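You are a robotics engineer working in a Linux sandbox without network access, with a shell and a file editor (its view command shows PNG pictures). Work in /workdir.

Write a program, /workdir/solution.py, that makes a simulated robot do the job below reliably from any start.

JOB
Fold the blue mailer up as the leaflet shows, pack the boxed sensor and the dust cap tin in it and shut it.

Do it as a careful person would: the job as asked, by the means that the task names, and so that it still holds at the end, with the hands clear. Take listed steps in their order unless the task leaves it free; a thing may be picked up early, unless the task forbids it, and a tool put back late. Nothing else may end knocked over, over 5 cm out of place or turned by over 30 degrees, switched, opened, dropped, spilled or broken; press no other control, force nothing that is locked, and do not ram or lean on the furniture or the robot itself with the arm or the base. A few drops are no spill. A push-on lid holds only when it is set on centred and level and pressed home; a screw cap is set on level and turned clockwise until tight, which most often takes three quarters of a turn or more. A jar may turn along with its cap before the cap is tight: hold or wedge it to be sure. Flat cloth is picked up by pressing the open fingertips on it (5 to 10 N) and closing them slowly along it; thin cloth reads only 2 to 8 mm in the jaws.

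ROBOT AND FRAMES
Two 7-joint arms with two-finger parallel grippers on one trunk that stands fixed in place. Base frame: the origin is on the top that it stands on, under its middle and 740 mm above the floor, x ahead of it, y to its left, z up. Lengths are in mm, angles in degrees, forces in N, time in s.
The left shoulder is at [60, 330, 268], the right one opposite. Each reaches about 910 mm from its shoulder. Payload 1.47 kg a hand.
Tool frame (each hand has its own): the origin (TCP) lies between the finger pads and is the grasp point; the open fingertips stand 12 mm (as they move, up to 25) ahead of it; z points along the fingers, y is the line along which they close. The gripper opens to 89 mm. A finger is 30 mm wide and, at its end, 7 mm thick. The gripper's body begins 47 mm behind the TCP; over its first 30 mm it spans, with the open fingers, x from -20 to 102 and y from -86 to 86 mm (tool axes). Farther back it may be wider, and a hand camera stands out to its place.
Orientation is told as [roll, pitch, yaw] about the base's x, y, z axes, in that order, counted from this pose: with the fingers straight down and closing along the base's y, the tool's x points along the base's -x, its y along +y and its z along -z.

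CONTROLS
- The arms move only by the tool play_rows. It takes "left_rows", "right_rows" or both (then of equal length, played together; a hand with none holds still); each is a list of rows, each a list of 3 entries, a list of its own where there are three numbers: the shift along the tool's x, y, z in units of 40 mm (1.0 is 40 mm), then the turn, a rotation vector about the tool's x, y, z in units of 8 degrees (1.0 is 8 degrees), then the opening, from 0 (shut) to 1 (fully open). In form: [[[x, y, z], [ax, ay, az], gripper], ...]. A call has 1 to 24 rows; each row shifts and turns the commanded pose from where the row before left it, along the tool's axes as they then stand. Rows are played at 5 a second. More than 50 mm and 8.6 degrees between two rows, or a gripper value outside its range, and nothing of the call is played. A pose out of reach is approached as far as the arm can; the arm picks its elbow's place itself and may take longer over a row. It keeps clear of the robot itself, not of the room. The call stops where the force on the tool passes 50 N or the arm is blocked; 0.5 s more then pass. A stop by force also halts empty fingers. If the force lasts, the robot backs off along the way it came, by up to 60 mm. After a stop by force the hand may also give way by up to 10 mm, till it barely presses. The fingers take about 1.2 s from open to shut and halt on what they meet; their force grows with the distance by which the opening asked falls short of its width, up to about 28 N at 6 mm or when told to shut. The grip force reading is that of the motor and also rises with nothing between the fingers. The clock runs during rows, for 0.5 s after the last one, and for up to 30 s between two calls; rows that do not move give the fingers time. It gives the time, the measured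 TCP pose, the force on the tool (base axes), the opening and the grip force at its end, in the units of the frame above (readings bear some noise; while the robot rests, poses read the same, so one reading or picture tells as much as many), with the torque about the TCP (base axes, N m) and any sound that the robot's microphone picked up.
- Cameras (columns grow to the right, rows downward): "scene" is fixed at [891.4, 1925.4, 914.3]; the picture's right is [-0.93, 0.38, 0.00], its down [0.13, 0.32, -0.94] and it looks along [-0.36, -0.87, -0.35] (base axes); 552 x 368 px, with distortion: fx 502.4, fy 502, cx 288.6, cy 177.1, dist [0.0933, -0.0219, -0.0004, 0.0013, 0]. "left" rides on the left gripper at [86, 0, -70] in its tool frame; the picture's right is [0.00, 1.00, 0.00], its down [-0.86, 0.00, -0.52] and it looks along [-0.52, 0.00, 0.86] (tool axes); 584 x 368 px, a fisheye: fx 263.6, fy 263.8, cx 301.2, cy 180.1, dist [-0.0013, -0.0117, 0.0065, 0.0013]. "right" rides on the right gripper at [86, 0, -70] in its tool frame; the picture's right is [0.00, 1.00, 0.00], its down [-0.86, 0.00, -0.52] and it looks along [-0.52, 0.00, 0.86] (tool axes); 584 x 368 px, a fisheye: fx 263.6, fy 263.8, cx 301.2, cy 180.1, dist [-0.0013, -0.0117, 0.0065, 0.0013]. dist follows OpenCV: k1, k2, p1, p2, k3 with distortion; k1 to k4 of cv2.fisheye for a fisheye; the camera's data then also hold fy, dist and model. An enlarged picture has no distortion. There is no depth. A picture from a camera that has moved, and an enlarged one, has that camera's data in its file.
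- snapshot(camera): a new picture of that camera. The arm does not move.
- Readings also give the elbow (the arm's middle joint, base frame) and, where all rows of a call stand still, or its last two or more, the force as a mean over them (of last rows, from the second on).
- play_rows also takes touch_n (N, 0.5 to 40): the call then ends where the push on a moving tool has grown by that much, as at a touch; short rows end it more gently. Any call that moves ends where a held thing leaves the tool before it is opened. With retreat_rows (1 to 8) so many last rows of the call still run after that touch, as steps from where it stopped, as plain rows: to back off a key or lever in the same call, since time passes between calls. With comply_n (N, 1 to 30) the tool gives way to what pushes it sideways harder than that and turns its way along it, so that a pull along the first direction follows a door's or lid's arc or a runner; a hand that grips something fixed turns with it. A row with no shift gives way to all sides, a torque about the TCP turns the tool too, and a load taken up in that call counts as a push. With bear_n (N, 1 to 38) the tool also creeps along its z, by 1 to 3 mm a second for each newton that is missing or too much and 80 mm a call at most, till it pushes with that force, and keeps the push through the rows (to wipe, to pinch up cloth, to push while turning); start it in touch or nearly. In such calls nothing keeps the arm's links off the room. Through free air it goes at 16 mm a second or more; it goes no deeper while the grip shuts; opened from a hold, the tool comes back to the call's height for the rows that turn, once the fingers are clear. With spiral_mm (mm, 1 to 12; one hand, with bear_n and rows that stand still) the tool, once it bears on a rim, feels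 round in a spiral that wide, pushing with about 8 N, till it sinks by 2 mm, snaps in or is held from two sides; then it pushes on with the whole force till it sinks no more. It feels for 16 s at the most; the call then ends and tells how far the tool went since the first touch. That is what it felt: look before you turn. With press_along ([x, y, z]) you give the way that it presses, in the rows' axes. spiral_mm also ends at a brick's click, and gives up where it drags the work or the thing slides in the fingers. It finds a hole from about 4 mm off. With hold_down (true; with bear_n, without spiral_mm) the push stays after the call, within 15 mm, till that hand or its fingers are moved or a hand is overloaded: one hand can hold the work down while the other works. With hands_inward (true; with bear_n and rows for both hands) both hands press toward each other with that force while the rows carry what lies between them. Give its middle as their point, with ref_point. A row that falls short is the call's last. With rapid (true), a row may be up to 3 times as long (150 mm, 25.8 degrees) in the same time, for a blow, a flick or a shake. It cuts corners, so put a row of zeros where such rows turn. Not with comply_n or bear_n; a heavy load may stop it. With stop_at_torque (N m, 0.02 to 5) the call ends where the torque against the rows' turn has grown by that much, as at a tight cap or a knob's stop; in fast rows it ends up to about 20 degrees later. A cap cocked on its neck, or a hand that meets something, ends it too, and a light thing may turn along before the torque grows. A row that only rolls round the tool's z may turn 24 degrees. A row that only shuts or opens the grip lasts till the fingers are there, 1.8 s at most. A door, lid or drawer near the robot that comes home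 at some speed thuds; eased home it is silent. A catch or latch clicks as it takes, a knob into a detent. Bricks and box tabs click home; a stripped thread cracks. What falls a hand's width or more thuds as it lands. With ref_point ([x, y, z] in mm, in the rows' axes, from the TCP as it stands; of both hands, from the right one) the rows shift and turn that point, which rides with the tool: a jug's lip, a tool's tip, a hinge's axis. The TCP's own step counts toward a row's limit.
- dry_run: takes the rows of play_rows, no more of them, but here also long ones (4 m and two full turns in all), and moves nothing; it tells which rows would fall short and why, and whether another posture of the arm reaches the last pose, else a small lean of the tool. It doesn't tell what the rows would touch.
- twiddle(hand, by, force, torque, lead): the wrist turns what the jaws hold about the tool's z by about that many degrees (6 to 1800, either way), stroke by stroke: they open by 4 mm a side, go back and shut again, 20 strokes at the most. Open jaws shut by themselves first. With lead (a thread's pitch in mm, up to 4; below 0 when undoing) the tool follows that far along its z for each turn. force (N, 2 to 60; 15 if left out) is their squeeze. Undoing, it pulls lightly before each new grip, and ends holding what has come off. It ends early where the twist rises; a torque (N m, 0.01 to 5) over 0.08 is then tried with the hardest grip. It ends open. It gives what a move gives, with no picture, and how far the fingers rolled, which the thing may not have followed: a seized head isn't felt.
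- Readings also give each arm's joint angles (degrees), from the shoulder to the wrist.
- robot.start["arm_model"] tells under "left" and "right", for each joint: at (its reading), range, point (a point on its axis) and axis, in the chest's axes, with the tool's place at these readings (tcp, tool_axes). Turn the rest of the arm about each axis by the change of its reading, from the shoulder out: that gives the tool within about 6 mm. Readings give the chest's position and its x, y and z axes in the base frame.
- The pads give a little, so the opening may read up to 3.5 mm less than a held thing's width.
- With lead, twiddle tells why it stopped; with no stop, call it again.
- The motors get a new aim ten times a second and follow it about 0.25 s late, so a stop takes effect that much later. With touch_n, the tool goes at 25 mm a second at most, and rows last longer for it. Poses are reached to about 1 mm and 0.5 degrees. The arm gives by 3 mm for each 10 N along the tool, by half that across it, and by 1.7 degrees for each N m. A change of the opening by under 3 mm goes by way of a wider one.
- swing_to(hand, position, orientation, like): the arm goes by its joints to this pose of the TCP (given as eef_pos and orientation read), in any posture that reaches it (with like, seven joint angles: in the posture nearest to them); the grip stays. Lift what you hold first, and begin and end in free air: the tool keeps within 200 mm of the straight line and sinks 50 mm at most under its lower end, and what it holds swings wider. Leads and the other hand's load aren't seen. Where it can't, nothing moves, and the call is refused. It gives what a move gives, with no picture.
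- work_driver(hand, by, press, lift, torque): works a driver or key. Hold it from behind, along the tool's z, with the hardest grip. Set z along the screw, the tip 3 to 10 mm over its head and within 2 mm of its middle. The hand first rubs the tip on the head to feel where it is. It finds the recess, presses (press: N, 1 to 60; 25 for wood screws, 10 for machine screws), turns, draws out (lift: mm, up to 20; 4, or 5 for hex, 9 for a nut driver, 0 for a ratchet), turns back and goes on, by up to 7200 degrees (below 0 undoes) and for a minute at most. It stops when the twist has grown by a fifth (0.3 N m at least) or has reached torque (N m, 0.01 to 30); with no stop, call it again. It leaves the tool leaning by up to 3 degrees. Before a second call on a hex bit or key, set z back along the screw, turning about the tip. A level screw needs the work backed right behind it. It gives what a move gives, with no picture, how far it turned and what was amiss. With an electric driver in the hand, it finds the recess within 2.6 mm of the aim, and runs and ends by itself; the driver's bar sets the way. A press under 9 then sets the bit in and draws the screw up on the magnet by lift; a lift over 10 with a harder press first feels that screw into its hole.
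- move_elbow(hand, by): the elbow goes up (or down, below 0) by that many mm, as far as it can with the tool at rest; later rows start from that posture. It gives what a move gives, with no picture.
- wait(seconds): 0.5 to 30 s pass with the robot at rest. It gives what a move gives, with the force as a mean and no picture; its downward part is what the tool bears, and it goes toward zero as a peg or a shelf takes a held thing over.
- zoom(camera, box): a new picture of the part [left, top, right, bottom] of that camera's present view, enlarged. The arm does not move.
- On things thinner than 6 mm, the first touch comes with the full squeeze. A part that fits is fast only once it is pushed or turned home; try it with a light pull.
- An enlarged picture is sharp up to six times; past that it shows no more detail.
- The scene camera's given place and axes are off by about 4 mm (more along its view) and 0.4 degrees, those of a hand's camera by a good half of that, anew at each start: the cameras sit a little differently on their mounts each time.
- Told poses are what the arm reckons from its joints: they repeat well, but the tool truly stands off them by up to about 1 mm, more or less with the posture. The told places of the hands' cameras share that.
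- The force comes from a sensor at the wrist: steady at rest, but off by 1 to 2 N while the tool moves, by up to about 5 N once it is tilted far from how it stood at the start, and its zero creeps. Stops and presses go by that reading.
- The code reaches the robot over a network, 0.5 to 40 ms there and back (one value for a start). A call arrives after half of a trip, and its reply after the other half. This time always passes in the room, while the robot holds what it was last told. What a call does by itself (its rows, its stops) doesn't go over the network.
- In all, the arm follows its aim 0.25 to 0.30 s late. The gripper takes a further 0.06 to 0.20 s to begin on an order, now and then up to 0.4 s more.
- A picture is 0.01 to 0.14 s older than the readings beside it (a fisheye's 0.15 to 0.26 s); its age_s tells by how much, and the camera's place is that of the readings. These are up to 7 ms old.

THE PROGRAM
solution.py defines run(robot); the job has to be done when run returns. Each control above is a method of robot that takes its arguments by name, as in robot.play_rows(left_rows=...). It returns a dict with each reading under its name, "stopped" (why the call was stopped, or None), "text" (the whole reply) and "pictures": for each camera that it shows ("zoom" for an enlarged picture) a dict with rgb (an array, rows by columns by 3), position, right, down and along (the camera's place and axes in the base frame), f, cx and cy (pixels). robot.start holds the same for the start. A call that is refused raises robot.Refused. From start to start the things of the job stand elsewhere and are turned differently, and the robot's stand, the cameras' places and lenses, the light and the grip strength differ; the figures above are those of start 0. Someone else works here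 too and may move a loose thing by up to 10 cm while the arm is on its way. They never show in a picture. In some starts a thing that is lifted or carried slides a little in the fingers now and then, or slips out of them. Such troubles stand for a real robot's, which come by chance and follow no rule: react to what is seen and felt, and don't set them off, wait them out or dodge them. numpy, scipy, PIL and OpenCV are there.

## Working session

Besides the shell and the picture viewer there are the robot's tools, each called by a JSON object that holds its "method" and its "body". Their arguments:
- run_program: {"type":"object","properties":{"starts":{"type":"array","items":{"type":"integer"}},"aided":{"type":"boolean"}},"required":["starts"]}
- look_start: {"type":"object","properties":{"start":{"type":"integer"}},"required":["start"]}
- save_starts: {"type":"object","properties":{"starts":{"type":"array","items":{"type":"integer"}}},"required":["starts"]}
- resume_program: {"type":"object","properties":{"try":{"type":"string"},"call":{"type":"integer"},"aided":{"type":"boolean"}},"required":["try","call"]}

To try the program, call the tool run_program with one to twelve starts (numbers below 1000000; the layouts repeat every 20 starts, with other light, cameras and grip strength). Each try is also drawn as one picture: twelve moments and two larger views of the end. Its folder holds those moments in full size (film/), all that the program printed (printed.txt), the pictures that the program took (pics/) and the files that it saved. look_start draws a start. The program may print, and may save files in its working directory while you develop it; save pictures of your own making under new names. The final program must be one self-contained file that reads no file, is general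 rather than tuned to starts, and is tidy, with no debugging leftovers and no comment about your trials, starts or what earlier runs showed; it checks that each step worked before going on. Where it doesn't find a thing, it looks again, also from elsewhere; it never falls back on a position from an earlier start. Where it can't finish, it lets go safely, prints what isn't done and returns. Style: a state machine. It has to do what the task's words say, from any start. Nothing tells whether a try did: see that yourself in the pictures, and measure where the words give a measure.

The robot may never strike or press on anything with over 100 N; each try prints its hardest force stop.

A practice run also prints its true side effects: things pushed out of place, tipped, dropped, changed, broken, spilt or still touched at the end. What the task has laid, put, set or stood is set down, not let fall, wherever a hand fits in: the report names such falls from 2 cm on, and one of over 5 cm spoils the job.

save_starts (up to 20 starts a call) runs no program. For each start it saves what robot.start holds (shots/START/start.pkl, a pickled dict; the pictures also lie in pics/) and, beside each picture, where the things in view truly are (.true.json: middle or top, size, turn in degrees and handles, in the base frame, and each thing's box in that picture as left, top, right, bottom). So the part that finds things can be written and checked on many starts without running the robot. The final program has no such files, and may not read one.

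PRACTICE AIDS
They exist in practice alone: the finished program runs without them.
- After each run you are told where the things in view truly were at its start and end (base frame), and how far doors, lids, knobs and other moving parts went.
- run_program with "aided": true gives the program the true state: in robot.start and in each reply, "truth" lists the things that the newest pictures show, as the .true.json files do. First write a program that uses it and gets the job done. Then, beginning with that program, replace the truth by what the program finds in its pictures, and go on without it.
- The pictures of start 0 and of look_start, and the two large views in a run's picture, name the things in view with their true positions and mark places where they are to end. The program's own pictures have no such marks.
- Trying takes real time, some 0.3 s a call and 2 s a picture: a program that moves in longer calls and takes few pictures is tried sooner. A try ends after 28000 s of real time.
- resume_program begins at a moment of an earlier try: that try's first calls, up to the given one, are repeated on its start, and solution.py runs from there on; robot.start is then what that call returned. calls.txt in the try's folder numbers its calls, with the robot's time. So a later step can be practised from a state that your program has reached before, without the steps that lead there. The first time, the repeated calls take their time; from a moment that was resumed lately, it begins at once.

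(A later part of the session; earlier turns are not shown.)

{"method": "run_program", "body": {"starts": [25,34,22,21,23,24,27,28,29,32,35,37], "aided": true}}

```text
start 25: the program ran to its end; ended at 783 s after 473 calls; force stops 0; side effects: none; picture: runs/065_start25/film.png
truly, at the start (base frame, mm): blue mailer middle [261.0, 89.0, 2.0], turned 79.0 degrees; boxed sensor middle [69.0, -140.0, 10.0], turned -63.0 degrees; blue mailer inside top [258.0, 90.0, 3.0], turned 79.0 degrees; dust cap tin middle [336.0, -177.0, 9.0], turned 170.0 degrees; blue mailer right front ear middle [364.0, 179.0, 2.0], turned to -0.0 degrees (shut 90.0, open 0.0); blue mailer left front ear middle [321.0, -34.0, 2.0], turned to -0.0 degrees (shut 90.0, open 0.0); blue mailer right outer wall middle [285.0, 206.0, 2.0], turned to -0.0 degrees (shut 90.0, open 0.0); blue mailer front wall middle [343.0, 72.0, 2.0], turned to 0.0 degrees (shut 90.0, open 0.0); blue mailer right wall top middle [292.0, 239.0, 2.0], turned to 0.0 degrees (shut 90.0, open 0.0); blue mailer right inner wall middle [298.0, 271.0, 2.0], turned to 0.0 degrees (shut 90.0, open 0.0); blue mailer left inner wall middle [225.0, -94.0, 2.0], turned to 0.0 degrees (shut 90.0, open 0.0); blue mailer left wall top middle [231.0, -61.0, 2.0], turned to 0.0 degrees (shut 90.0, open 0.0); blue mailer right back ear middle [202.0, 212.0, 2.0], turned to 0.0 degrees (shut 90.0, open 0.0); blue mailer left outer wall middle [238.0, -28.0, 2.0], turned to -0.0 degrees (shut 90.0, open 0.0); blue mailer back wall middle [179.0, 106.0, 2.0], turned to -0.0 degrees (shut 90.0, open 0.0); blue mailer right lid wing middle [118.0, 219.0, 2.0], turned to 0.0 degrees (shut 90.0, open 0.0)
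truly, at the end (base frame, mm): blue mailer right wall top middle [231.0, 157.0, 63.0], turned to 90.9 degrees (shut 90.0, open 0.0); blue mailer right front ear middle [258.0, 173.0, 31.0], turned to 89.5 degrees (shut 90.0, open 0.0)
truly, parts that move: blue mailer right front ear turns from 90 (shut) to 0 (open) degrees: -0 at the start, -19.6 to 158 on the way, 89.5 at the end; blue mailer left front ear turns from 90 (shut) to 0 (open) degrees: -0 at the start, -19.6 to 159.9 on the way, 89.5 at the end; blue mailer right outer wall turns from 90 (shut) to 0 (open) degrees: -0 at the start, -0 to 90.4 on the way, 89.5 at the end; blue mailer front wall turns from 90 (shut) to 0 (open) degrees: 0 at the start, 0 to 145 on the way, 89.1 at the end; blue mailer right wall top turns from 90 (shut) to 0 (open) degrees: 0 at the start, -0.4 to 97.9 on the way, 90.9 at the end; blue mailer right inner wall turns from 90 (shut) to 0 (open) degrees: 0 at the start, 0 to 109.7 on the way, 88.4 at the end; blue mailer left inner wall turns from 90 (shut) to 0 (open) degrees: 0 at the start, 0 to 109.8 on the way, 86.8 at the end; blue mailer left wall top turns from 90 (shut) to 0 (open) degrees: 0 at the start, -0.1 to 97.8 on the way, 92.5 at the end

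start 34: the program ran to its end; ended at 422 s after 282 calls; force stops 3, the hardest at 53 N; side effects: none; picture: runs/065_start34/film.png
truly, at the start (base frame, mm): blue mailer middle [147.0, 163.0, 2.0], turned 59.0 degrees; boxed sensor middle [189.0, -192.0, 10.0], turned 147.0 degrees; blue mailer inside top [144.0, 165.0, 3.0], turned 59.0 degrees; dust cap tin middle [99.0, 9.0, 12.0], turned 115.0 degrees; blue mailer right inner wall middle [243.0, 323.0, 2.0], turned to 0.0 degrees (shut 90.0, open 0.0); blue mailer right wall top middle [226.0, 295.0, 2.0], turned to 0.0 degrees (shut 90.0, open 0.0); blue mailer right front ear middle [274.0, 214.0, 2.0], turned to -0.0 degrees (shut 90.0, open 0.0); blue mailer right outer wall middle [208.0, 266.0, 2.0], turned to -0.0 degrees (shut 90.0, open 0.0); blue mailer right back ear middle [132.0, 299.0, 2.0], turned to 0.0 degrees (shut 90.0, open 0.0); blue mailer front wall middle [219.0, 121.0, 2.0], turned to 0.0 degrees (shut 90.0, open 0.0); blue mailer left front ear middle [163.0, 28.0, 2.0], turned to -0.0 degrees (shut 90.0, open 0.0)
truly, at the end (base frame, mm): blue mailer middle [250.0, 80.0, 22.0], turned -175.0 degrees; boxed sensor middle [298.0, -279.0, 10.0], turned 180.0 degrees; blue mailer inside top [251.0, 75.0, 22.0], turned -175.0 degrees; dust cap tin middle [291.0, -371.0, 9.0], turned 117.0 degrees; blue mailer left front ear middle [354.0, 133.0, 71.0], turned to -10.4 degrees (shut 90.0, open 0.0); blue mailer front wall middle [247.0, 119.0, 71.0], turned to 87.4 degrees (shut 90.0, open 0.0); blue mailer left outer wall middle [369.0, 91.0, 22.0], turned to 0.2 degrees (shut 90.0, open 0.0); blue mailer left wall top middle [402.0, 94.0, 22.0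], turned to -0.1 degrees (shut 90.0, open 0.0); blue mailer left lid wing middle [364.0, -73.0, 2.0], turned to 0.6 degrees (shut 90.0, open 0.0); blue mailer left inner wall middle [436.0, 97.0, 22.0], turned to -0.1 degrees (shut 90.0, open 0.0); blue mailer right front ear middle [139.0, 113.0, 71.0], turned to -10.3 degrees (shut 90.0, open 0.0); blue mailer tuck flap middle [273.0, -161.0, 2.0], turned to 0.9 degrees (shut 90.0, open 0.0); blue mailer left back ear middle [366.0, 11.0, 2.0], turned to 0.2 degrees (shut 90.0, open 0.0); blue mailer back wall middle [258.0, 0.0, 2.0], turned to 21.8 degrees (shut 90.0, open 0.0); blue mailer lid middle [265.0, -82.0, 2.0], turned to 0.4 degrees (shut 90.0, open 0.0); blue mailer right outer wall middle [132.0, 68.0, 22.0], turned to 0.2 degrees (shut 90.0, open 0.0)
truly, parts that move: blue mailer right inner wall turns from 90 (shut) to 0 (open) degrees: 0 at the start, 0 to 0.1 on the way, 0.1 at the end; blue mailer right wall top turns from 90 (shut) to 0 (open) degrees: 0 at the start, 0 to 0.3 on the way, 0.3 at the end; blue mailer right front ear turns from 90 (shut) to 0 (open) degrees: -0 at the start, -26 to -0 on the way, -10.3 at the end; blue mailer right outer wall turns from 90 (shut) to 0 (open) degrees: -0 at the start, -0 to 1 on the way, 0.2 at the end; blue mailer right back ear turns from 90 (shut) to 0 (open) degrees: 0 at the start, 0 to 0.2 on the way, 0.2 at the end; blue mailer front wall turns from 90 (shut) to 0 (open) degrees: 0 at the start, 0 to 147 on the way, 87.4 at the end; blue mailer left front ear turns from 90 (shut) to 0 (open) degrees: -0 at the start, -26 to -0 on the way, -10.4 at the end; blue mailer left outer wall turns from 90 (shut) to 0 (open) degrees: -0 at the start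, -0.9 to 0.7 on the way, 0.2 at the end

start 22: the program ran to its end; ended at 819 s after 514 calls; force stops 0; side effects: none; picture: runs/065_start22/film.png
truly, at the start (base frame, mm): blue mailer middle [224.0, 203.0, 2.0], turned 41.0 degrees; boxed sensor middle [146.0, -41.0, 10.0], turned 140.0 degrees; blue mailer inside top [221.0, 206.0, 3.0], turned 41.0 degrees; dust cap tin middle [209.0, -164.0, 9.0], turned -14.0 degrees; blue mailer right wall top middle [339.0, 304.0, 2.0], turned to 0.0 degrees (shut 90.0, open 0.0); blue mailer right inner wall middle [364.0, 326.0, 2.0], turned to 0.0 degrees (shut 90.0, open 0.0); blue mailer right outer wall middle [313.0, 282.0, 2.0], turned to -0.0 degrees (shut 90.0, open 0.0); blue mailer right front ear middle [360.0, 212.0, 2.0], turned to -0.0 degrees (shut 90.0, open 0.0); blue mailer right back ear middle [251.0, 337.0, 2.0], turned to 0.0 degrees (shut 90.0, open 0.0); blue mailer front wall middle [279.0, 140.0, 2.0], turned to 0.0 degrees (shut 90.0, open 0.0); blue mailer back wall middle [168.0, 267.0, 2.0], turned to -0.0 degrees (shut 90.0, open 0.0); blue mailer right lid wing middle [189.0, 394.0, 2.0], turned to 0.0 degrees (shut 90.0, open 0.0); blue mailer left front ear middle [196.0, 70.0, 2.0], turned to -0.0 degrees (shut 90.0, open 0.0); blue mailer lid middle [114.0, 329.0, 2.0], turned to -0.0 degrees (shut 90.0, open 0.0); blue mailer left outer wall middle [134.0, 125.0, 2.0], turned to -0.0 degrees (shut 90.0, open 0.0); blue mailer left back ear middle [88.0, 194.0, 2.0], turned to 0.0 degrees (shut 90.0, open 0.0)
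truly, at the end (base frame, mm): blue mailer right wall top middle [231.0, 156.0, 62.0], turned to 92.7 degrees (shut 90.0, open 0.0); blue mailer right front ear middle [257.0, 172.0, 31.0], turned to 89.5 degrees (shut 90.0, open 0.0)
truly, parts that move: blue mailer right wall top turns from 90 (shut) to 0 (open) degrees: 0 at the start, -0.4 to 97.6 on the way, 92.7 at the end; blue mailer right inner wall turns from 90 (shut) to 0 (open) degrees: 0 at the start, 0 to 108.4 on the way, 86.6 at the end; blue mailer right outer wall turns from 90 (shut) to 0 (open) degrees: -0 at the start, -0 to 90.5 on the way, 89.6 at the end; blue mailer right front ear turns from 90 (shut) to 0 (open) degrees: -0 at the start, -18.4 to 161.3 on the way, 89.5 at the end; blue mailer right back ear turns from 90 (shut) to 0 (open) degrees: 0 at the start, -27.8 to 153 on the way, 89.5 at the end; blue mailer front wall turns from 90 (shut) to 0 (open) degrees: 0 at the start, 0 to 144.6 on the way, 89.1 at the end; blue mailer back wall turns from 90 (shut) to 0 (open) degrees: -0 at the start, -0 to 148 on the way, 91.3 at the end; blue mailer right lid wing turns from 90 (shut) to 0 (open) degrees: 0 at the start, 0 to 162.3 on the way, 95.3 at the end

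start 21: the program ran to its end; ended at 410 s after 269 calls; force stops 1, the hardest at 50 N; side effects: none; picture: runs/065_start21/film.png
truly, at the start (base frame, mm): blue mailer middle [243.0, 254.0, 2.0], turned -29.0 degrees; boxed sensor middle [202.0, 22.0, 10.0], turned -65.0 degrees; blue mailer inside top [245.0, 257.0, 3.0], turned -29.0 degrees; dust cap tin middle [389.0, -189.0, 9.0], turned -56.0 degrees; blue mailer right inner wall middle [406.0, 163.0, 2.0], turned to 0.0 degrees (shut 90.0, open 0.0); blue mailer right wall top middle [377.0, 179.0, 2.0], turned to 0.0 degrees (shut 90.0, open 0.0); blue mailer right front ear middle [298.0, 129.0, 2.0], turned to -0.0 degrees (shut 90.0, open 0.0); blue mailer right outer wall middle [347.0, 196.0, 2.0], turned to -0.0 degrees (shut 90.0, open 0.0); blue mailer tuck flap middle [363.0, 468.0, 2.0], turned to -0.0 degrees (shut 90.0, open 0.0); blue mailer right lid wing middle [411.0, 351.0, 2.0], turned to 0.0 degrees (shut 90.0, open 0.0); blue mailer lid middle [324.0, 399.0, 2.0], turned to -0.0 degrees (shut 90.0, open 0.0); blue mailer right back ear middle [378.0, 273.0, 2.0], turned to 0.0 degrees (shut 90.0, open 0.0); blue mailer back wall middle [284.0, 327.0, 2.0], turned to -0.0 degrees (shut 90.0, open 0.0); blue mailer left lid wing middle [238.0, 448.0, 2.0], turned to 0.0 degrees (shut 90.0, open 0.0); blue mailer front wall middle [202.0, 181.0, 2.0], turned to 0.0 degrees (shut 90.0, open 0.0); blue mailer left back ear middle [189.0, 379.0, 2.0], turned to 0.0 degrees (shut 90.0, open 0.0)
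truly, at the end (base frame, mm): blue mailer middle [256.0, 18.0, 26.0], turned 168.0 degrees; boxed sensor middle [295.0, -280.0, 10.0], turned 0.0 degrees; blue mailer inside top [255.0, 14.0, 26.0], turned 168.0 degrees; dust cap tin middle [288.0, -373.0, 9.0], turned -56.0 degrees; blue mailer left front ear middle [370.0, 35.0, 79.0], turned to -11.2 degrees (shut 90.0, open 0.0); blue mailer front wall middle [263.0, 52.0, 78.0], turned to 87.8 degrees (shut 90.0, open 0.0); blue mailer right front ear middle [158.0, 78.0, 79.0], turned to -11.1 degrees (shut 90.0, open 0.0); blue mailer left outer wall middle [373.0, -6.0, 26.0], turned to 0.2 degrees (shut 90.0, open 0.0); blue mailer left wall top middle [406.0, -13.0, 27.0], turned to -0.1 degrees (shut 90.0, open 0.0); blue mailer left inner wall middle [438.0, -19.0, 27.0], turned to -0.0 degrees (shut 90.0, open 0.0); blue mailer right outer wall middle [140.0, 42.0, 26.0], turned to 0.0 degrees (shut 90.0, open 0.0); blue mailer right wall top middle [106.0, 49.0, 26.0], turned to 0.5 degrees (shut 90.0, open 0.0); blue mailer back wall middle [240.0, -59.0, 2.0], turned to 26.9 degrees (shut 90.0, open 0.0); blue mailer left back ear middle [347.0, -79.0, 2.0], turned to 0.3 degrees (shut 90.0, open 0.0); blue mailer right inner wall middle [74.0, 55.0, 27.0], turned to 0.4 degrees (shut 90.0, open 0.0); blue mailer right back ear middle [135.0, -35.0, 2.0], turned to 0.4 degrees (shut 90.0, open 0.0)
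truly, parts that move: blue mailer right inner wall turns from 90 (shut) to 0 (open) degrees: 0 at the start, 0 to 0.4 on the way, 0.4 at the end; blue mailer right wall top turns from 90 (shut) to 0 (open) degrees: 0 at the start, 0 to 0.5 on the way, 0.5 at the end; blue mailer right front ear turns from 90 (shut) to 0 (open) degrees: -0 at the start, -25.8 to -0 on the way, -11.1 at the end; blue mailer right outer wall turns from 90 (shut) to 0 (open) degrees: -0 at the start, -0 to 1.2 on the way, 0 at the end; blue mailer tuck flap turns from 90 (shut) to 0 (open) degrees: -0 at the start, -0 to 2.8 on the way, 0.6 at the end; blue mailer right lid wing turns from 90 (shut) to 0 (open) degrees: 0 at the start, 0 to 0.9 on the way, 0.8 at the end; blue mailer lid turns from 90 (shut) to 0 (open) degrees: -0 at the start, -2.8 to 9.6 on the way, 0.2 at the end; blue mailer right back ear turns from 90 (shut) to 0 (open) degrees: 0 at the start, 0 to 0.5 on the way, 0.4 at the end

start 23: the program ran to its end; ended at 396 s after 265 calls; force stops 1, the hardest at 51 N; side effects: none; picture: runs/065_start23/film.png
truly, at the start (base frame, mm): blue mailer middle [244.0, 224.0, 2.0], turned 113.0 degrees; boxed sensor middle [118.0, -109.0, 10.0], turned 110.0 degrees; blue mailer inside top [240.0, 222.0, 3.0], turned 113.0 degrees; dust cap tin middle [254.0, -135.0, 9.0], turned 155.0 degrees; blue mailer left inner wall middle [316.0, 52.0, 2.0], turned to 0.0 degrees (shut 90.0, open 0.0); blue mailer left wall top middle [303.0, 83.0, 2.0], turned to 0.0 degrees (shut 90.0, open 0.0); blue mailer left front ear middle [362.0, 156.0, 2.0], turned to -0.0 degrees (shut 90.0, open 0.0); blue mailer left outer wall middle [290.0, 114.0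, 2.0], turned to -0.0 degrees (shut 90.0, open 0.0); blue mailer right front ear middle [278.0, 356.0, 2.0], turned to -0.0 degrees (shut 90.0, open 0.0); blue mailer left back ear middle [210.0, 92.0, 2.0], turned to 0.0 degrees (shut 90.0, open 0.0); blue mailer front wall middle [321.0, 256.0, 2.0], turned to 0.0 degrees (shut 90.0, open 0.0); blue mailer right inner wall middle [172.0, 396.0, 2.0], turned to 0.0 degrees (shut 90.0, open 0.0); blue mailer right wall top middle [185.0, 365.0, 2.0], turned to 0.0 degrees (shut 90.0, open 0.0); blue mailer right outer wall middle [198.0, 334.0, 2.0], turned to -0.0 degrees (shut 90.0, open 0.0)
truly, at the end (base frame, mm): blue mailer middle [253.0, 74.0, 28.0], turned -173.0 degrees; boxed sensor middle [297.0, -280.0, 10.0], turned 90.0 degrees; blue mailer inside top [254.0, 70.0, 27.0], turned -173.0 degrees; dust cap tin middle [289.0, -372.0, 9.0], turned 154.0 degrees; blue mailer left front ear middle [356.0, 125.0, 82.0], turned to -9.8 degrees (shut 90.0, open 0.0); blue mailer front wall middle [249.0, 107.0, 81.0], turned to 87.7 degrees (shut 90.0, open 0.0); blue mailer left outer wall middle [371.0, 89.0, 28.0], turned to 0.4 degrees (shut 90.0, open 0.0); blue mailer left wall top middle [405.0, 94.0, 28.0], turned to -0.0 degrees (shut 90.0, open 0.0); blue mailer left inner wall middle [438.0, 98.0, 28.0], turned to -0.0 degrees (shut 90.0, open 0.0); blue mailer left lid wing middle [372.0, -72.0, 2.0], turned to -0.1 degrees (shut 90.0, open 0.0); blue mailer right front ear middle [141.0, 98.0, 82.0], turned to -9.8 degrees (shut 90.0, open 0.0); blue mailer tuck flap middle [284.0, -162.0, 2.0], turned to 1.0 degrees (shut 90.0, open 0.0); blue mailer left back ear middle [370.0, 13.0, 2.0],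 turned to 0.1 degrees (shut 90.0, open 0.0); blue mailer back wall middle [263.0, -3.0, 2.0], turned to 28.7 degrees (shut 90.0, open 0.0); blue mailer right outer wall middle [135.0, 59.0, 28.0], turned to 0.3 degrees (shut 90.0, open 0.0); blue mailer lid middle [274.0, -84.0, 2.0], turned to 0.1 degrees (shut 90.0, open 0.0)
truly, parts that move: blue mailer left inner wall turns from 90 (shut) to 0 (open) degrees: 0 at the start, 0 to 0 on the way, -0 at the end; blue mailer left wall top turns from 90 (shut) to 0 (open) degrees: 0 at the start, 0 to 0 on the way, -0 at the end; blue mailer left front ear turns from 90 (shut) to 0 (open) degrees: -0 at the start, -24.5 to -0 on the way, -9.8 at the end; blue mailer left outer wall turns from 90 (shut) to 0 (open) degrees: -0 at the start, -0.1 to 0.9 on the way, 0.4 at the end; blue mailer right front ear turns from 90 (shut) to 0 (open) degrees: -0 at the start, -24.5 to -0 on the way, -9.8 at the end; blue mailer left back ear turns from 90 (shut) to 0 (open) degrees: 0 at the start, 0 to 0.1 on the way, 0.1 at the end; blue mailer front wall turns from 90 (shut) to 0 (open) degrees: 0 at the start, 0 to 148.1 on the way, 87.7 at the end; blue mailer right inner wall turns from 90 (shut) to 0 (open) degrees: 0 at the start, 0 to 0 on the way, 0 at the end

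start 24: the program ran to its end; ended at 793 s after 474 calls; force stops 1, the hardest at 50 N; side effects: none; picture: runs/065_start24/film.png
truly, at the start (base frame, mm): blue mailer middle [285.0, 76.0, 2.0], turned 58.0 degrees; boxed sensor middle [101.0, -189.0, 10.0], turned 11.0 degrees; blue mailer inside top [281.0, 78.0, 3.0], turned 58.0 degrees; dust cap tin middle [199.0, -334.0, 9.0], turned -92.0 degrees; blue mailer right front ear middle [412.0, 125.0, 2.0], turned to -0.0 degrees (shut 90.0, open 0.0); blue mailer front wall middle [356.0, 32.0, 2.0], turned to 0.0 degrees (shut 90.0, open 0.0); blue mailer right outer wall middle [347.0, 177.0, 2.0], turned to -0.0 degrees (shut 90.0, open 0.0); blue mailer right wall top middle [365.0, 206.0, 2.0], turned to 0.0 degrees (shut 90.0, open 0.0); blue mailer right inner wall middle [382.0, 234.0, 2.0], turned to 0.0 degrees (shut 90.0, open 0.0); blue mailer left front ear middle [298.0, -60.0, 2.0], turned to -0.0 degrees (shut 90.0, open 0.0); blue mailer right back ear middle [271.0, 211.0, 2.0], turned to 0.0 degrees (shut 90.0, open 0.0); blue mailer back wall middle [213.0, 120.0, 2.0], turned to -0.0 degrees (shut 90.0, open 0.0); blue mailer left outer wall middle [222.0, -26.0, 2.0], turned to -0.0 degrees (shut 90.0, open 0.0); blue mailer left wall top middle [204.0, -54.0, 2.0], turned to 0.0 degrees (shut 90.0, open 0.0); blue mailer left back ear middle [157.0, 27.0, 2.0], turned to 0.0 degrees (shut 90.0, open 0.0); blue mailer right lid wing middle [195.0, 248.0, 2.0], turned to 0.0 degrees (shut 90.0, open 0.0)
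truly, at the end (base frame, mm): blue mailer middle [271.0, 82.0, 2.0], turned 120.0 degrees; blue mailer right wall top middle [229.0, 156.0, 63.0], turned to 89.8 degrees (shut 90.0, open 0.0); blue mailer right front ear middle [255.0, 171.0, 31.0], turned to 89.5 degrees (shut 90.0, open 0.0)
truly, parts that move: blue mailer right front ear turns from 90 (shut) to 0 (open) degrees: -0 at the start, -18.7 to 159.3 on the way, 89.5 at the end; blue mailer front wall turns from 90 (shut) to 0 (open) degrees: 0 at the start, 0 to 144.7 on the way, 89.1 at the end; blue mailer right outer wall turns from 90 (shut) to 0 (open) degrees: -0 at the start, -0 to 90.4 on the way, 89.5 at the end; blue mailer right wall top turns from 90 (shut) to 0 (open) degrees: 0 at the start, -0.5 to 97.9 on the way, 89.8 at the end; blue mailer right inner wall turns from 90 (shut) to 0 (open) degrees: 0 at the start, 0 to 109 on the way, 89.5 at the end; blue mailer left front ear turns from 90 (shut) to 0 (open) degrees: -0 at the start, -18.7 to 159.7 on the way, 89.5 at the end; blue mailer right back ear turns from 90 (shut) to 0 (open) degrees: 0 at the start, -27.8 to 153.3 on the way, 89.5 at the end; blue mailer back wall turns from 90 (shut) to 0 (open) degrees: -0 at the start, -0 to 147.8 on the way, 91.3 at the end

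start 27: the program ran to its end; ended at 801 s after 481 calls; force stops 0; side effects: none; picture: runs/065_start27/film.png
truly, at the start (base frame, mm): blue mailer middle [325.0, 239.0, 2.0], turned 129.0 degrees; boxed sensor middle [319.0, -157.0, 10.0], turned 97.0 degrees; blue mailer inside top [322.0, 236.0, 3.0], turned 129.0 degrees; dust cap tin middle [347.0, 10.0, 9.0], turned -101.0 degrees; blue mailer left inner wall middle [442.0, 94.0, 2.0], turned to 0.0 degrees (shut 90.0, open 0.0); blue mailer right front ear middle [322.0, 375.0, 2.0], turned to -0.0 degrees (shut 90.0, open 0.0); blue mailer left wall top middle [421.0, 120.0, 2.0], turned to -0.0 degrees (shut 90.0, open 0.0); blue mailer front wall middle [391.0, 291.0, 2.0], turned to 0.0 degrees (shut 90.0, open 0.0); blue mailer left outer wall middle [400.0, 146.0, 2.0], turned to -0.0 degrees (shut 90.0, open 0.0); blue mailer right outer wall middle [251.0, 332.0, 2.0], turned to -0.0 degrees (shut 90.0, open 0.0); blue mailer left back ear middle [329.0, 103.0, 2.0], turned to 0.0 degrees (shut 90.0, open 0.0); blue mailer right wall top middle [230.0, 358.0, 2.0], turned to 0.0 degrees (shut 90.0, open 0.0); blue mailer right inner wall middle [209.0, 384.0, 2.0], turned to 0.0 degrees (shut 90.0, open 0.0); blue mailer left lid wing middle [258.0, 57.0, 2.0], turned to 0.0 degrees (shut 90.0, open 0.0); blue mailer left front ear middle [458.0, 206.0, 2.0], turned to -0.0 degrees (shut 90.0, open 0.0); blue mailer right back ear middle [193.0, 272.0, 2.0], turned to 0.0 degrees (shut 90.0, open 0.0)
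truly, at the end (base frame, mm): blue mailer right wall top middle [233.0, 156.0, 62.0], turned to 92.8 degrees (shut 90.0, open 0.0)
truly, parts that move: blue mailer left inner wall turns from 90 (shut) to 0 (open) degrees: 0 at the start, 0 to 109.3 on the way, 86.6 at the end; blue mailer right front ear turns from 90 (shut) to 0 (open) degrees: -0 at the start, -19.6 to 163.4 on the way, 89.5 at the end; blue mailer left wall top turns from 90 (shut) to 0 (open) degrees: -0 at the start, -0 to 95.6 on the way, 92.8 at the end; blue mailer front wall turns from 90 (shut) to 0 (open) degrees: 0 at the start, 0 to 145 on the way, 89.1 at the end; blue mailer left outer wall turns from 90 (shut) to 0 (open) degrees: -0 at the start, -0 to 90.4 on the way, 89.6 at the end; blue mailer right outer wall turns from 90 (shut) to 0 (open) degrees: -0 at the start, -0 to 90.4 on the way, 89.6 at the end; blue mailer left back ear turns from 90 (shut) to 0 (open) degrees: 0 at the start, -27.5 to 149.2 on the way, 89.5 at the end; blue mailer right wall top turns from 90 (shut) to 0 (open) degrees: 0 at the start, -0.4 to 97.4 on the way, 92.8 at the end

start 28: the program ran to its end; ended at 855 s after 531 calls; force stops 0; side effects: none; picture: runs/065_start28/film.png
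truly, at the start (base frame, mm): blue mailer middle [257.0, 184.0, 2.0], turned 118.0 degrees; boxed sensor middle [191.0, -59.0, 10.0], turned 1.0 degrees; blue mailer inside top [253.0, 182.0, 3.0], turned 118.0 degrees; dust cap tin middle [391.0, -120.0, 9.0], turned 144.0 degrees; blue mailer left inner wall middle [345.0, 20.0, 2.0], turned to 0.0 degrees (shut 90.0, open 0.0); blue mailer left wall top middle [329.0, 49.0, 2.0], turned to 0.0 degrees (shut 90.0, open 0.0); blue mailer right front ear middle [278.0, 318.0, 2.0], turned to -0.0 degrees (shut 90.0, open 0.0); blue mailer front wall middle [330.0, 224.0, 2.0], turned to 0.0 degrees (shut 90.0, open 0.0); blue mailer left outer wall middle [313.0, 79.0, 2.0], turned to -0.0 degrees (shut 90.0, open 0.0); blue mailer left front ear middle [381.0, 128.0, 2.0], turned to -0.0 degrees (shut 90.0, open 0.0); blue mailer right outer wall middle [200.0, 289.0, 2.0], turned to -0.0 degrees (shut 90.0, open 0.0); blue mailer left back ear middle [235.0, 49.0, 2.0], turned to 0.0 degrees (shut 90.0, open 0.0); blue mailer right wall top middle [184.0, 318.0, 2.0], turned to 0.0 degrees (shut 90.0, open 0.0); blue mailer right inner wall middle [168.0, 348.0, 2.0], turned to 0.0 degrees (shut 90.0, open 0.0); blue mailer left lid wing middle [157.0, 17.0, 2.0], turned to 0.0 degrees (shut 90.0, open 0.0); blue mailer right back ear middle [132.0, 240.0, 2.0], turned to 0.0 degrees (shut 90.0, open 0.0)
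truly, at the end (base frame, mm): blue mailer right wall top middle [227.0, 156.0, 62.0], turned to 91.7 degrees (shut 90.0, open 0.0); blue mailer right front ear middle [254.0, 171.0, 31.0], turned to 89.5 degrees (shut 90.0, open 0.0)
truly, parts that move: blue mailer left inner wall turns from 90 (shut) to 0 (open) degrees: 0 at the start, 0 to 109.6 on the way, 87.9 at the end; blue mailer left wall top turns from 90 (shut) to 0 (open) degrees: 0 at the start, 0 to 93.8 on the way, 91.4 at the end; blue mailer right front ear turns from 90 (shut) to 0 (open) degrees: -0 at the start, -18.5 to 162 on the way, 89.5 at the end; blue mailer front wall turns from 90 (shut) to 0 (open) degrees: 0 at the start, 0 to 144.6 on the way, 89 at the end; blue mailer left outer wall turns from 90 (shut) to 0 (open) degrees: -0 at the start, -0 to 90.4 on the way, 89.5 at the end; blue mailer left front ear turns from 90 (shut) to 0 (open) degrees: -0 at the start, -18.5 to 159.2 on the way, 89.5 at the end; blue mailer right outer wall turns from 90 (shut) to 0 (open) degrees: -0 at the start, -0.6 to 90.4 on the way, 89.6 at the end; blue mailer left back ear turns from 90 (shut) to 0 (open) degrees: 0 at the start, -25.5 to 148.3 on the way, 89.5 at the end

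start 29: the program ran to its end; ended at 767 s after 472 calls; force stops 0; side effects: none; picture: runs/065_start29/film.png
truly, at the start (base frame, mm): blue mailer middle [229.0, 176.0, 2.0], turned 104.0 degrees; boxed sensor middle [134.0, -203.0, 10.0], turned 99.0 degrees; blue mailer inside top [225.0, 175.0, 3.0], turned 104.0 degrees; dust cap tin middle [237.0, -219.0, 9.0], turned 64.0 degrees; blue mailer front wall middle [310.0, 196.0, 2.0], turned to 0.0 degrees (shut 90.0, open 0.0); blue mailer left front ear middle [335.0, 90.0, 2.0], turned to -0.0 degrees (shut 90.0, open 0.0); blue mailer right front ear middle [284.0, 301.0, 2.0], turned to -0.0 degrees (shut 90.0, open 0.0); blue mailer left outer wall middle [257.0, 60.0, 2.0], turned to -0.0 degrees (shut 90.0, open 0.0); blue mailer right outer wall middle [201.0, 292.0, 2.0], turned to -0.0 degrees (shut 90.0, open 0.0); blue mailer left wall top middle [265.0, 27.0, 2.0], turned to 0.0 degrees (shut 90.0, open 0.0); blue mailer right wall top middle [193.0, 325.0, 2.0], turned to 0.0 degrees (shut 90.0, open 0.0); blue mailer left inner wall middle [272.0, -5.0, 2.0], turned to 0.0 degrees (shut 90.0, open 0.0); blue mailer right inner wall middle [185.0, 357.0, 2.0], turned to 0.0 degrees (shut 90.0, open 0.0); blue mailer back wall middle [147.0, 156.0, 2.0], turned to -0.0 degrees (shut 90.0, open 0.0); blue mailer left back ear middle [174.0, 51.0, 2.0], turned to 0.0 degrees (shut 90.0, open 0.0); blue mailer right back ear middle [123.0, 262.0, 2.0], turned to 0.0 degrees (shut 90.0, open 0.0)
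truly, at the end (base frame, mm): blue mailer middle [275.0, 84.0, 2.0], turned 122.0 degrees; blue mailer right wall top middle [230.0, 156.0, 63.0], turned to 89.4 degrees (shut 90.0, open 0.0); blue mailer right front ear middle [256.0, 172.0, 31.0], turned to 89.5 degrees (shut 90.0, open 0.0)
truly, parts that move: blue mailer front wall turns from 90 (shut) to 0 (open) degrees: 0 at the start, 0 to 144.5 on the way, 89.1 at the end; blue mailer left front ear turns from 90 (shut) to 0 (open) degrees: -0 at the start, -18.2 to 165.2 on the way, 89.5 at the end; blue mailer right front ear turns from 90 (shut) to 0 (open) degrees: -0 at the start, -18.2 to 157.7 on the way, 89.5 at the end; blue mailer left outer wall turns from 90 (shut) to 0 (open) degrees: -0 at the start, -0.6 to 90.5 on the way, 89.6 at the end; blue mailer right outer wall turns from 90 (shut) to 0 (open) degrees: -0 at the start, -0 to 90.4 on the way, 89.5 at the end; blue mailer left wall top turns from 90 (shut) to 0 (open) degrees: 0 at the start, 0 to 97.6 on the way, 92.8 at the end; blue mailer right wall top turns from 90 (shut) to 0 (open) degrees: 0 at the start, -0.4 to 97.8 on the way, 89.4 at the end; blue mailer left inner wall turns from 90 (shut) to 0 (open) degrees: 0 at the start, 0 to 109.4 on the way, 86.6 at the end

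start 32: the program ran to its end; ended at 881 s after 556 calls; force stops 0; side effects: none; picture: runs/065_start32/film.png
truly, at the start (base frame, mm): blue mailer middle [272.0, 335.0, 2.0], turned 100.0 degrees; boxed sensor middle [227.0, -124.0, 10.0], turned 170.0 degrees; blue mailer inside top [268.0, 334.0, 3.0], turned 100.0 degrees; dust cap tin middle [258.0, -5.0, 9.0], turned 157.0 degrees; blue mailer left inner wall middle [304.0, 151.0, 2.0], turned to 0.0 degrees (shut 90.0, open 0.0); blue mailer left wall top middle [298.0, 184.0, 2.0], turned to 0.0 degrees (shut 90.0, open 0.0); blue mailer right front ear middle [335.0, 456.0, 2.0], turned to -0.0 degrees (shut 90.0, open 0.0); blue mailer left front ear middle [372.0, 242.0, 2.0], turned to -0.0 degrees (shut 90.0, open 0.0); blue mailer right inner wall middle [240.0, 518.0, 2.0], turned to 0.0 degrees (shut 90.0, open 0.0); blue mailer right wall top middle [246.0, 486.0, 2.0], turned to 0.0 degrees (shut 90.0, open 0.0); blue mailer right outer wall middle [252.0, 452.0, 2.0], turned to -0.0 degrees (shut 90.0, open 0.0); blue mailer left outer wall middle [292.0, 218.0, 2.0], turned to -0.0 degrees (shut 90.0, open 0.0); blue mailer front wall middle [354.0, 349.0, 2.0], turned to 0.0 degrees (shut 90.0, open 0.0); blue mailer right back ear middle [172.0, 428.0, 2.0], turned to 0.0 degrees (shut 90.0, open 0.0); blue mailer left back ear middle [209.0, 214.0, 2.0], turned to 0.0 degrees (shut 90.0, open 0.0); blue mailer back wall middle [189.0, 321.0, 2.0], turned to -0.0 degrees (shut 90.0, open 0.0)
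truly, at the end (base frame, mm): blue mailer right wall top middle [229.0, 155.0, 62.0], turned to 92.0 degrees (shut 90.0, open 0.0)
truly, parts that move: blue mailer left inner wall turns from 90 (shut) to 0 (open) degrees: 0 at the start, -0.1 to 109.5 on the way, 88.2 at the end; blue mailer left wall top turns from 90 (shut) to 0 (open) degrees: 0 at the start, -0.1 to 96.1 on the way, 91.1 at the end; blue mailer right front ear turns from 90 (shut) to 0 (open) degrees: -0 at the start, -18.3 to 155.8 on the way, 89.5 at the end; blue mailer left front ear turns from 90 (shut) to 0 (open) degrees: -0 at the start, -18.3 to 161 on the way, 89.5 at the end; blue mailer right inner wall turns from 90 (shut) to 0 (open) degrees: 0 at the start, 0 to 108.5 on the way, 87.3 at the end; blue mailer right wall top turns from 90 (shut) to 0 (open) degrees: 0 at the start, -0.4 to 97.3 on the way, 92 at the end; blue mailer right outer wall turns from 90 (shut) to 0 (open) degrees: -0 at the start, -0 to 90.4 on the way, 89.6 at the end; blue mailer left outer wall turns from 90 (shut) to 0 (open) degrees: -0 at the start, -0 to 90.4 on the way, 89.5 at the end

start 35: the program ran to its end; ended at 788 s after 482 calls; force stops 0; side effects: none; picture: runs/065_start35/film.png
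truly, at the start (base frame, mm): blue mailer middle [201.0, 207.0, 2.0], turned 108.0 degrees; boxed sensor middle [303.0, -236.0, 10.0], turned -118.0 degrees; blue mailer inside top [197.0, 206.0, 3.0], turned 108.0 degrees; dust cap tin middle [36.0, -161.0, 9.0], turned 71.0 degrees; blue mailer front wall middle [281.0, 233.0, 2.0], turned to 0.0 degrees (shut 90.0, open 0.0); blue mailer left inner wall middle [258.0, 30.0, 2.0], turned to 0.0 degrees (shut 90.0, open 0.0); blue mailer left front ear middle [313.0, 130.0, 2.0], turned to -0.0 degrees (shut 90.0, open 0.0); blue mailer right front ear middle [246.0, 336.0, 2.0], turned to -0.0 degrees (shut 90.0, open 0.0); blue mailer left wall top middle [248.0, 62.0, 2.0], turned to 0.0 degrees (shut 90.0, open 0.0); blue mailer left outer wall middle [238.0, 94.0, 2.0], turned to -0.0 degrees (shut 90.0, open 0.0); blue mailer right outer wall middle [164.0, 320.0, 2.0], turned to -0.0 degrees (shut 90.0, open 0.0); blue mailer right wall top middle [154.0, 353.0, 2.0], turned to 0.0 degrees (shut 90.0, open 0.0); blue mailer right inner wall middle [143.0, 384.0, 2.0], turned to 0.0 degrees (shut 90.0, open 0.0); blue mailer back wall middle [121.0, 181.0, 2.0], turned to -0.0 degrees (shut 90.0, open 0.0); blue mailer left back ear middle [156.0, 79.0, 2.0], turned to 0.0 degrees (shut 90.0, open 0.0); blue mailer right back ear middle [89.0, 285.0, 2.0], turned to 0.0 degrees (shut 90.0, open 0.0)
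truly, at the end (base frame, mm): blue mailer right wall top middle [229.0, 157.0, 62.0], turned to 91.3 degrees (shut 90.0, open 0.0); blue mailer right front ear middle [255.0, 173.0, 31.0], turned to 89.5 degrees (shut 90.0, open 0.0)
truly, parts that move: blue mailer front wall turns from 90 (shut) to 0 (open) degrees: 0 at the start, 0 to 144.9 on the way, 89.1 at the end; blue mailer left inner wall turns from 90 (shut) to 0 (open) degrees: 0 at the start, 0 to 109.1 on the way, 86.7 at the end; blue mailer left front ear turns from 90 (shut) to 0 (open) degrees: -0 at the start, -19.2 to 163.2 on the way, 89.5 at the end; blue mailer right front ear turns from 90 (shut) to 0 (open) degrees: -0 at the start, -19.2 to 159.3 on the way, 89.5 at the end; blue mailer left wall top turns from 90 (shut) to 0 (open) degrees: 0 at the start, 0 to 97.4 on the way, 92.6 at the end; blue mailer left outer wall turns from 90 (shut) to 0 (open) degrees: -0 at the start, -0.5 to 90.5 on the way, 89.6 at the end; blue mailer right outer wall turns from 90 (shut) to 0 (open) degrees: -0 at the start, -0 to 90.4 on the way, 89.5 at the end; blue mailer right wall top turns from 90 (shut) to 0 (open) degrees: 0 at the start, -0.5 to 97.9 on the way, 91.3 at the end

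start 37: the program ran to its end; ended at 792 s after 492 calls; force stops 0; side effects: none; picture: runs/065_start37/film.png
truly, at the start (base frame, mm): blue mailer middle [172.0, 144.0, 2.0], turned 102.0 degrees; boxed sensor middle [80.0, -102.0, 10.0], turned -107.0 degrees; blue mailer inside top [168.0, 143.0, 3.0], turned 102.0 degrees; dust cap tin middle [258.0, -228.0, 9.0], turned 40.0 degrees; blue mailer front wall middle [254.0, 161.0, 2.0], turned to 0.0 degrees (shut 90.0, open 0.0); blue mailer left inner wall middle [210.0, -38.0, 2.0], turned to 0.0 degrees (shut 90.0, open 0.0); blue mailer right front ear middle [231.0, 267.0, 2.0], turned to -0.0 degrees (shut 90.0, open 0.0); blue mailer left front ear middle [275.0, 54.0, 2.0], turned to -0.0 degrees (shut 90.0, open 0.0); blue mailer left wall top middle [203.0, -6.0, 2.0], turned to 0.0 degrees (shut 90.0, open 0.0); blue mailer left outer wall middle [197.0, 27.0, 2.0], turned to -0.0 degrees (shut 90.0, open 0.0); blue mailer right outer wall middle [148.0, 260.0, 2.0], turned to -0.0 degrees (shut 90.0, open 0.0); blue mailer right wall top middle [141.0, 294.0, 2.0], turned to 0.0 degrees (shut 90.0, open 0.0); blue mailer left back ear middle [114.0, 21.0, 2.0], turned to 0.0 degrees (shut 90.0, open 0.0); blue mailer right inner wall middle [134.0, 326.0, 2.0], turned to 0.0 degrees (shut 90.0, open 0.0); blue mailer back wall middle [90.0, 127.0, 2.0], turned to -0.0 degrees (shut 90.0, open 0.0)
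truly, at the end (base frame, mm): blue mailer right wall top middle [229.0, 154.0, 62.0], turned to 92.6 degrees (shut 90.0, open 0.0); blue mailer right front ear middle [255.0, 170.0, 31.0], turned to 89.5 degrees (shut 90.0, open 0.0)
truly, parts that move: blue mailer front wall turns from 90 (shut) to 0 (open) degrees: 0 at the start, 0 to 145 on the way, 89.1 at the end; blue mailer left inner wall turns from 90 (shut) to 0 (open) degrees: 0 at the start, 0 to 99.8 on the way, 89.2 at the end; blue mailer right front ear turns from 90 (shut) to 0 (open) degrees: -0 at the start, -19.5 to 163.4 on the way, 89.5 at the end; blue mailer left front ear turns from 90 (shut) to 0 (open) degrees: -0 at the start, -19.5 to 162.6 on the way, 89.5 at the end; blue mailer left wall top turns from 90 (shut) to 0 (open) degrees: 0 at the start, -0.1 to 95.5 on the way, 90.1 at the end; blue mailer left outer wall turns from 90 (shut) to 0 (open) degrees: -0 at the start, -2.1 to 90.4 on the way, 89.5 at the end; blue mailer right outer wall turns from 90 (shut) to 0 (open) degrees: -0 at the start, -0.2 to 90.4 on the way, 89.6 at the end; blue mailer right wall top turns from 90 (shut) to 0 (open) degrees: 0 at the start, -0.5 to 97.8 on the way, 92.6 at the end
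```

```bash
cd /workdir; for n in 25 22 24 27 28 29 32 35 37; do echo "# $n"; grep -h "Could\|REACH\|force on the tool passed its limit\|mailer is folded\|Not done" runs/065_start$n/log.txt | cut -c1-190; grep -h " L[0-9]" runs/065_start$n/log.txt | tail -1 | cut -c1-120; done; for n in 34 21 23; do echo "# $n"; grep -A12 -m1 "== raise the back" runs/065_start$n/log.txt | cut -c1-170; done; cat /tmp/st_*.txt
```

```text
# 25
The mailer is folded, packed and shut.
  L54 t780 [276.  86. 121.] err[ 1.2 -1.5 -0.2] ag0.95 o33524 d0.8 l91/90 t86/89
# 22
The mailer is folded, packed and shut.
  L56 t816 [276.  85. 121.] err[ 1.  -2.1  0.1] ag0.89 o35679 d0.8 l91/91 t90/88
# 24
    STOP 716.2 stopped in row 2 (right hand): the force on the tool passed its limit  shut
Could not shut the lid: the right hand was stopped: stopped in row 2 (right hand): the force on the tool passed its limit at 50 N (the readings are from after the stop); the commanded pose i
The mailer is folded, packed and shut.
  L53 t790 [269.  82. 120.] err[ 0.8  1.7 -0.3] ag0.90 o32565 d0.7 l90/91 t90/88 w-96/96
# 27
Could not make room: the boxed sensor did not get to its place.
The mailer is folded, packed and shut.
  L53 t798 [279.  83. 121.] err[-1.3 -1.4 -0.2] ag0.88 o31101 d0.8 l89/90 t100/90 w-99/96
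# 28
Could not lock the right wall: the side wall's tabs do not hold.
The mailer is folded, packed and shut.
  L60 t852 [271.  82. 120.] err[-0.1 -0.7 -0.1] ag0.88 o33769 d0.8 l90/90 t90/89
# 29
The mailer is folded, packed and shut.
  L54 t764 [274.  86. 122.] err[ 1.9 -0.6 -0.3] ag0.92 o35043 d0.7 l91/91 t100/88
# 32
The mailer is folded, packed and shut.
  L59 t878 [274.  82. 121.] err[-0.6 -1.1 -0.4] ag0.90 o31877 d0.8 l89/90 t90/90
# 35
The mailer is folded, packed and shut.
  L54 t785 [273.  87. 122.] err[ 3.  -1.1  0.2] ag0.90 o31116 d0.7 l90/90 t100/89
# 37
The mailer is folded, packed and shut.
  L54 t788 [275.  82. 122.] err[ 0.3 -1.8 -0.4] ag0.89 o29996 d0.7 l90/91 t90/88
# 34
== raise the back wall call156 t225.3 real415
    STOP 255.3 stopped in row 22 (left hand): the force on the tool passed its limit  raise_back/start_back
Could not raise the back wall: the right hand was stopped: stopped in row 22 (left hand): the force on the tool passed its limit at 50 N (the readings are from after the 
== raise the back wall call175 t258.1 real489
  L12 t270 [256. 148. 184.] err[-3.2 -1.7 -0.7] tilt21 ag0.51 o13954 d0.9 f84/85 fe+-7/-7 fe--7/-7 be--5
  L13 t270 [256. 148. 184.] err[-3.2 -1.7 -0.7] tilt21 ag0.51 o13946 d0.9 
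  L14 t270 [265. 110. 185.] err[-8.5 36.5  0. ] tilt21 ag0.21 o6373 d1.9 b63 be+-7
  L15 t270 [264. 111. 185.] err[-8.1 36.2 -0.1] tilt21 ag0.17 o8199 d1.1 b113 l7
  L16 t274 [255. 148. 185.] err[-2.4 -2.1 -0.5] tilt21 ag0.51 o13864 d0.9 b0 l-0 be+1
  L17 t274 [255. 148. 185.] err[-2.4 -2.1 -0.5] tilt21 ag0.50 o13864 d0.9 
  L18 t274 [255. 148. 185.] err[-2.4 -2.1 -0.5] tilt21 ag0.51 o13859 d0.9 
  L19 t278 [254. 148. 185.] err[-1.5 -2.2 -0.3] tilt21 ag0.53 o62322 d0.6 b-0/21 be--0/0
  L20 t278 [255. 142. 185.] err[-1.5  3.8 -0.1] tilt21 ag0.32 o67479 d0.8 f93/85 b-5/21 l6/0
# 21
== raise the back wall call139 t201.9 real399
  L13 t249 [275. 110. 185.] err[-108.3  -20.7  -23.6] tilt1 ag0.00 o-34944 d6.0 f84/85 b3/36 l2/2 fe+-7/-4 be+-5/0 fe--7/-8 be--5/0
  L14 t249 [275. 108. 185.] err[-107.5  -18.9  -23.8] tilt1 ag0.01 o-2029 d6.0 b34/36
  L15 t264 [275. 108. 185.] err[-72.2  58.1 -47.8] tilt8 ag0.00 o-4353 d6.0 fe--7/-5
  L16 t264 [275. 108. 185.] err[-72.1  58.2 -47.8] tilt8 ag0.00 o7031 d6.0 b68/36
Could not raise the back wall: the finger does not get behind the back wall.
== raise the back wall call179 t274.0 real547
  L17 t290 [275. 114. 186.] err[-100.2   37.9  -34.2] tilt14 ag0.04 o7292 d4.7 b7
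  L18 t290 [277. 116. 187.] err[-103.    38.2  -33.4] tilt14 ag0.04 o6967 d4.8 b13
  L19 t290 [265. 104. 181.] err[-85.3  39.2 -38.6] tilt14 ag0.02 o2756 d4.7 b60
  L20 t290 [265. 102. 181.] err[-84.8  41.  -38.6] tilt14 ag0.02 o2661 d4.7 b64
  L21 t293 [278. 133. 190.] err[-114.5   25.8  -29.7] tilt14 ag0.05 o5924 d6.1 b10
  L22 t293 [174.  79. 220.] err[ 0.1  0.6 -0. ] tilt14 ag0.56 o16688 d0.7 be+1 be-0
# 23
== raise the back wall call132 t197.8 real397
    REACH 237.5 raise_back ["left hand out of reach, approached as far as the arm can: row 2 (row 2: the arm would meet the robot's body; short by 6.0 mm and 0.0 degrees)
Could not raise the back wall: the left hand finds nothing to bear on.
== raise the back wall call167 t256.8 real495
  L10 t272 [271. 112. 182.] err[-1.  -6.   0.1] tilt29 ag0.47 o13375 d1.0 f84/86 fe+-7 fe--7/-8
  L11 t272 [271. 112. 182.] err[-1.  -6.   0.1] tilt29 ag0.47 o13369 d1.1 
  L12 t272 [277. 105. 184.] err[-6.5  1.6  2. ] tilt29 ag0.10 o4664 d3.8 b61 be+-5 be--5
  L13 t272 [277. 103. 184.] err[-6.6  3.   2.4] tilt29 ag0.09 o4753 d3.8 
  L14 t276 [271. 112. 182.] err[-1.  -6.1  0.1] tilt29 ag0.47 o13374 d1.0 b-0 be+1
  L15 t276 [271. 112. 182.] err[-1.  -6.1  0.1] tilt29 ag0.47 o13378 d1.0 
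  L16 t276 [271. 112. 182.] err[-1.  -6.1  0.1] tilt29 ag0.47 o13378 d1.0 
  L17 t281 [269. 101. 182.] err[1.5 5.1 0.3] tilt29 ag0.31 o71276 d1.1 f92/86 b-9/28 l10/0 fe+-2/-8 be+-5/0 fe--3/-8
  L18 t281 [270. 101. 182.] err[-0.1  5.1  0.3] tilt29 ag0.30 o70702 d0.8 b2/28 l-5/0 be+1/0
lid 10 left -1 2 [(1, (250, 240, 105)), (0, (250, 80, 105))]
lid 10 right 1 188 [(23, (250, 120, 30)), (23, (270, 120, 30)), (23, (270, 160, 30)), (23, (270, 200, 30)), (23, (290, 160, 30)), (23, (290, 200, 30)), (23, (290, 200, 45)), (23, (290, 240, 30)), (22, (290, 160, 45)), (22, (290, 240, 45)), (22, (290, 120, 45)), (22, (250, 160, 30)), (21, (230, 120, 30)), (21, (270, 240, 30))]
lid 19 left -1 98 [(19, (290, 160, 120)), (19, (270, 200, 120)), (18, (270, 160, 120)), (18, (250, 200, 120)), (18, (290, 120, 120)), (17, (250, 160, 120)), (17, (210, 80, 135)), (17, (290, 200, 120)), (16, (270, 120, 120)), (16, (290, 80, 120)), (16, (230, 160, 120)), (16, (190, 120, 135)), (16, (250, 120, 120)), (15, (210, 120, 120))]
lid 19 right 1 220 [(23, (250, 80, 30)), (23, (250, 120, 30)), (23, (270, 120, 30)), (23, (270, 160, 30)), (23, (270, 200, 30)), (23, (290, 120, 30)), (23, (290, 160, 30)), (23, (290, 200, 30)), (23, (290, 200, 45)), (23, (290, 240, 30)), (22, (290, 160, 45)), (22, (290, 240, 45)), (22, (290, 120, 45)), (22, (230, 80, 30))]
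side 10 left -1 0 []
side 10 right 1 138 [(24, (260, 200, 40)), (24, (280, 200, 40)), (24, (300, 170, 80)), (24, (280, 230, 40)), (24, (300, 230, 40)), (24, (300, 200, 80)), (23, (300, 230, 80)), (23, (260, 230, 40)), (23, (280, 110, 70)), (22, (280, 200, 50)), (22, (300, 230, 50)), (22, (300, 230, 70)), (22, (280, 230, 50)), (22, (300, 170, 70))]
side 19 left -1 49 [(18, (160, -70, 130)), (17, (280, -160, 100)), (16, (240, -160, 110)), (14, (160, -100, 130)), (14, (240, -130, 110)), (13, (260, -160, 100)), (13, (160, -40, 130)), (13, (180, -130, 130)), (11, (160, -130, 140)), (11, (200, -130, 120)), (11, (220, -130, 110)), (10, (280, -130, 100)), (10, (220, -160, 120)), (9, (220, -160, 110))]
side 19 right 1 161 [(24, (260, 200, 40)), (24, (280, 200, 40)), (24, (300, 200, 40)), (24, (300, 170, 80)), (24, (280, 230, 40)), (24, (300, 230, 40)), (24, (300, 200, 80)), (23, (300, 230, 80)), (23, (260, 230, 40)), (23, (300, 80, 70)), (23, (280, 110, 70)), (23, (300, 110, 70)), (22, (280, 200, 50)), (22, (300, 230, 50))]
wall 10 left 1 0 []
wall 10 left -1 0 []
wall 10 right 1 0 []
wall 10 right -1 0 []
wall 19 left 1 0 []
wall 19 left -1 3 [(8, (150, -60, 255)), (4, (180, -100, 255)), (3, (150, -100, 255))]
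wall 19 right 1 1 [(3, (150, 100, 285))]
wall 19 right -1 0 []
```

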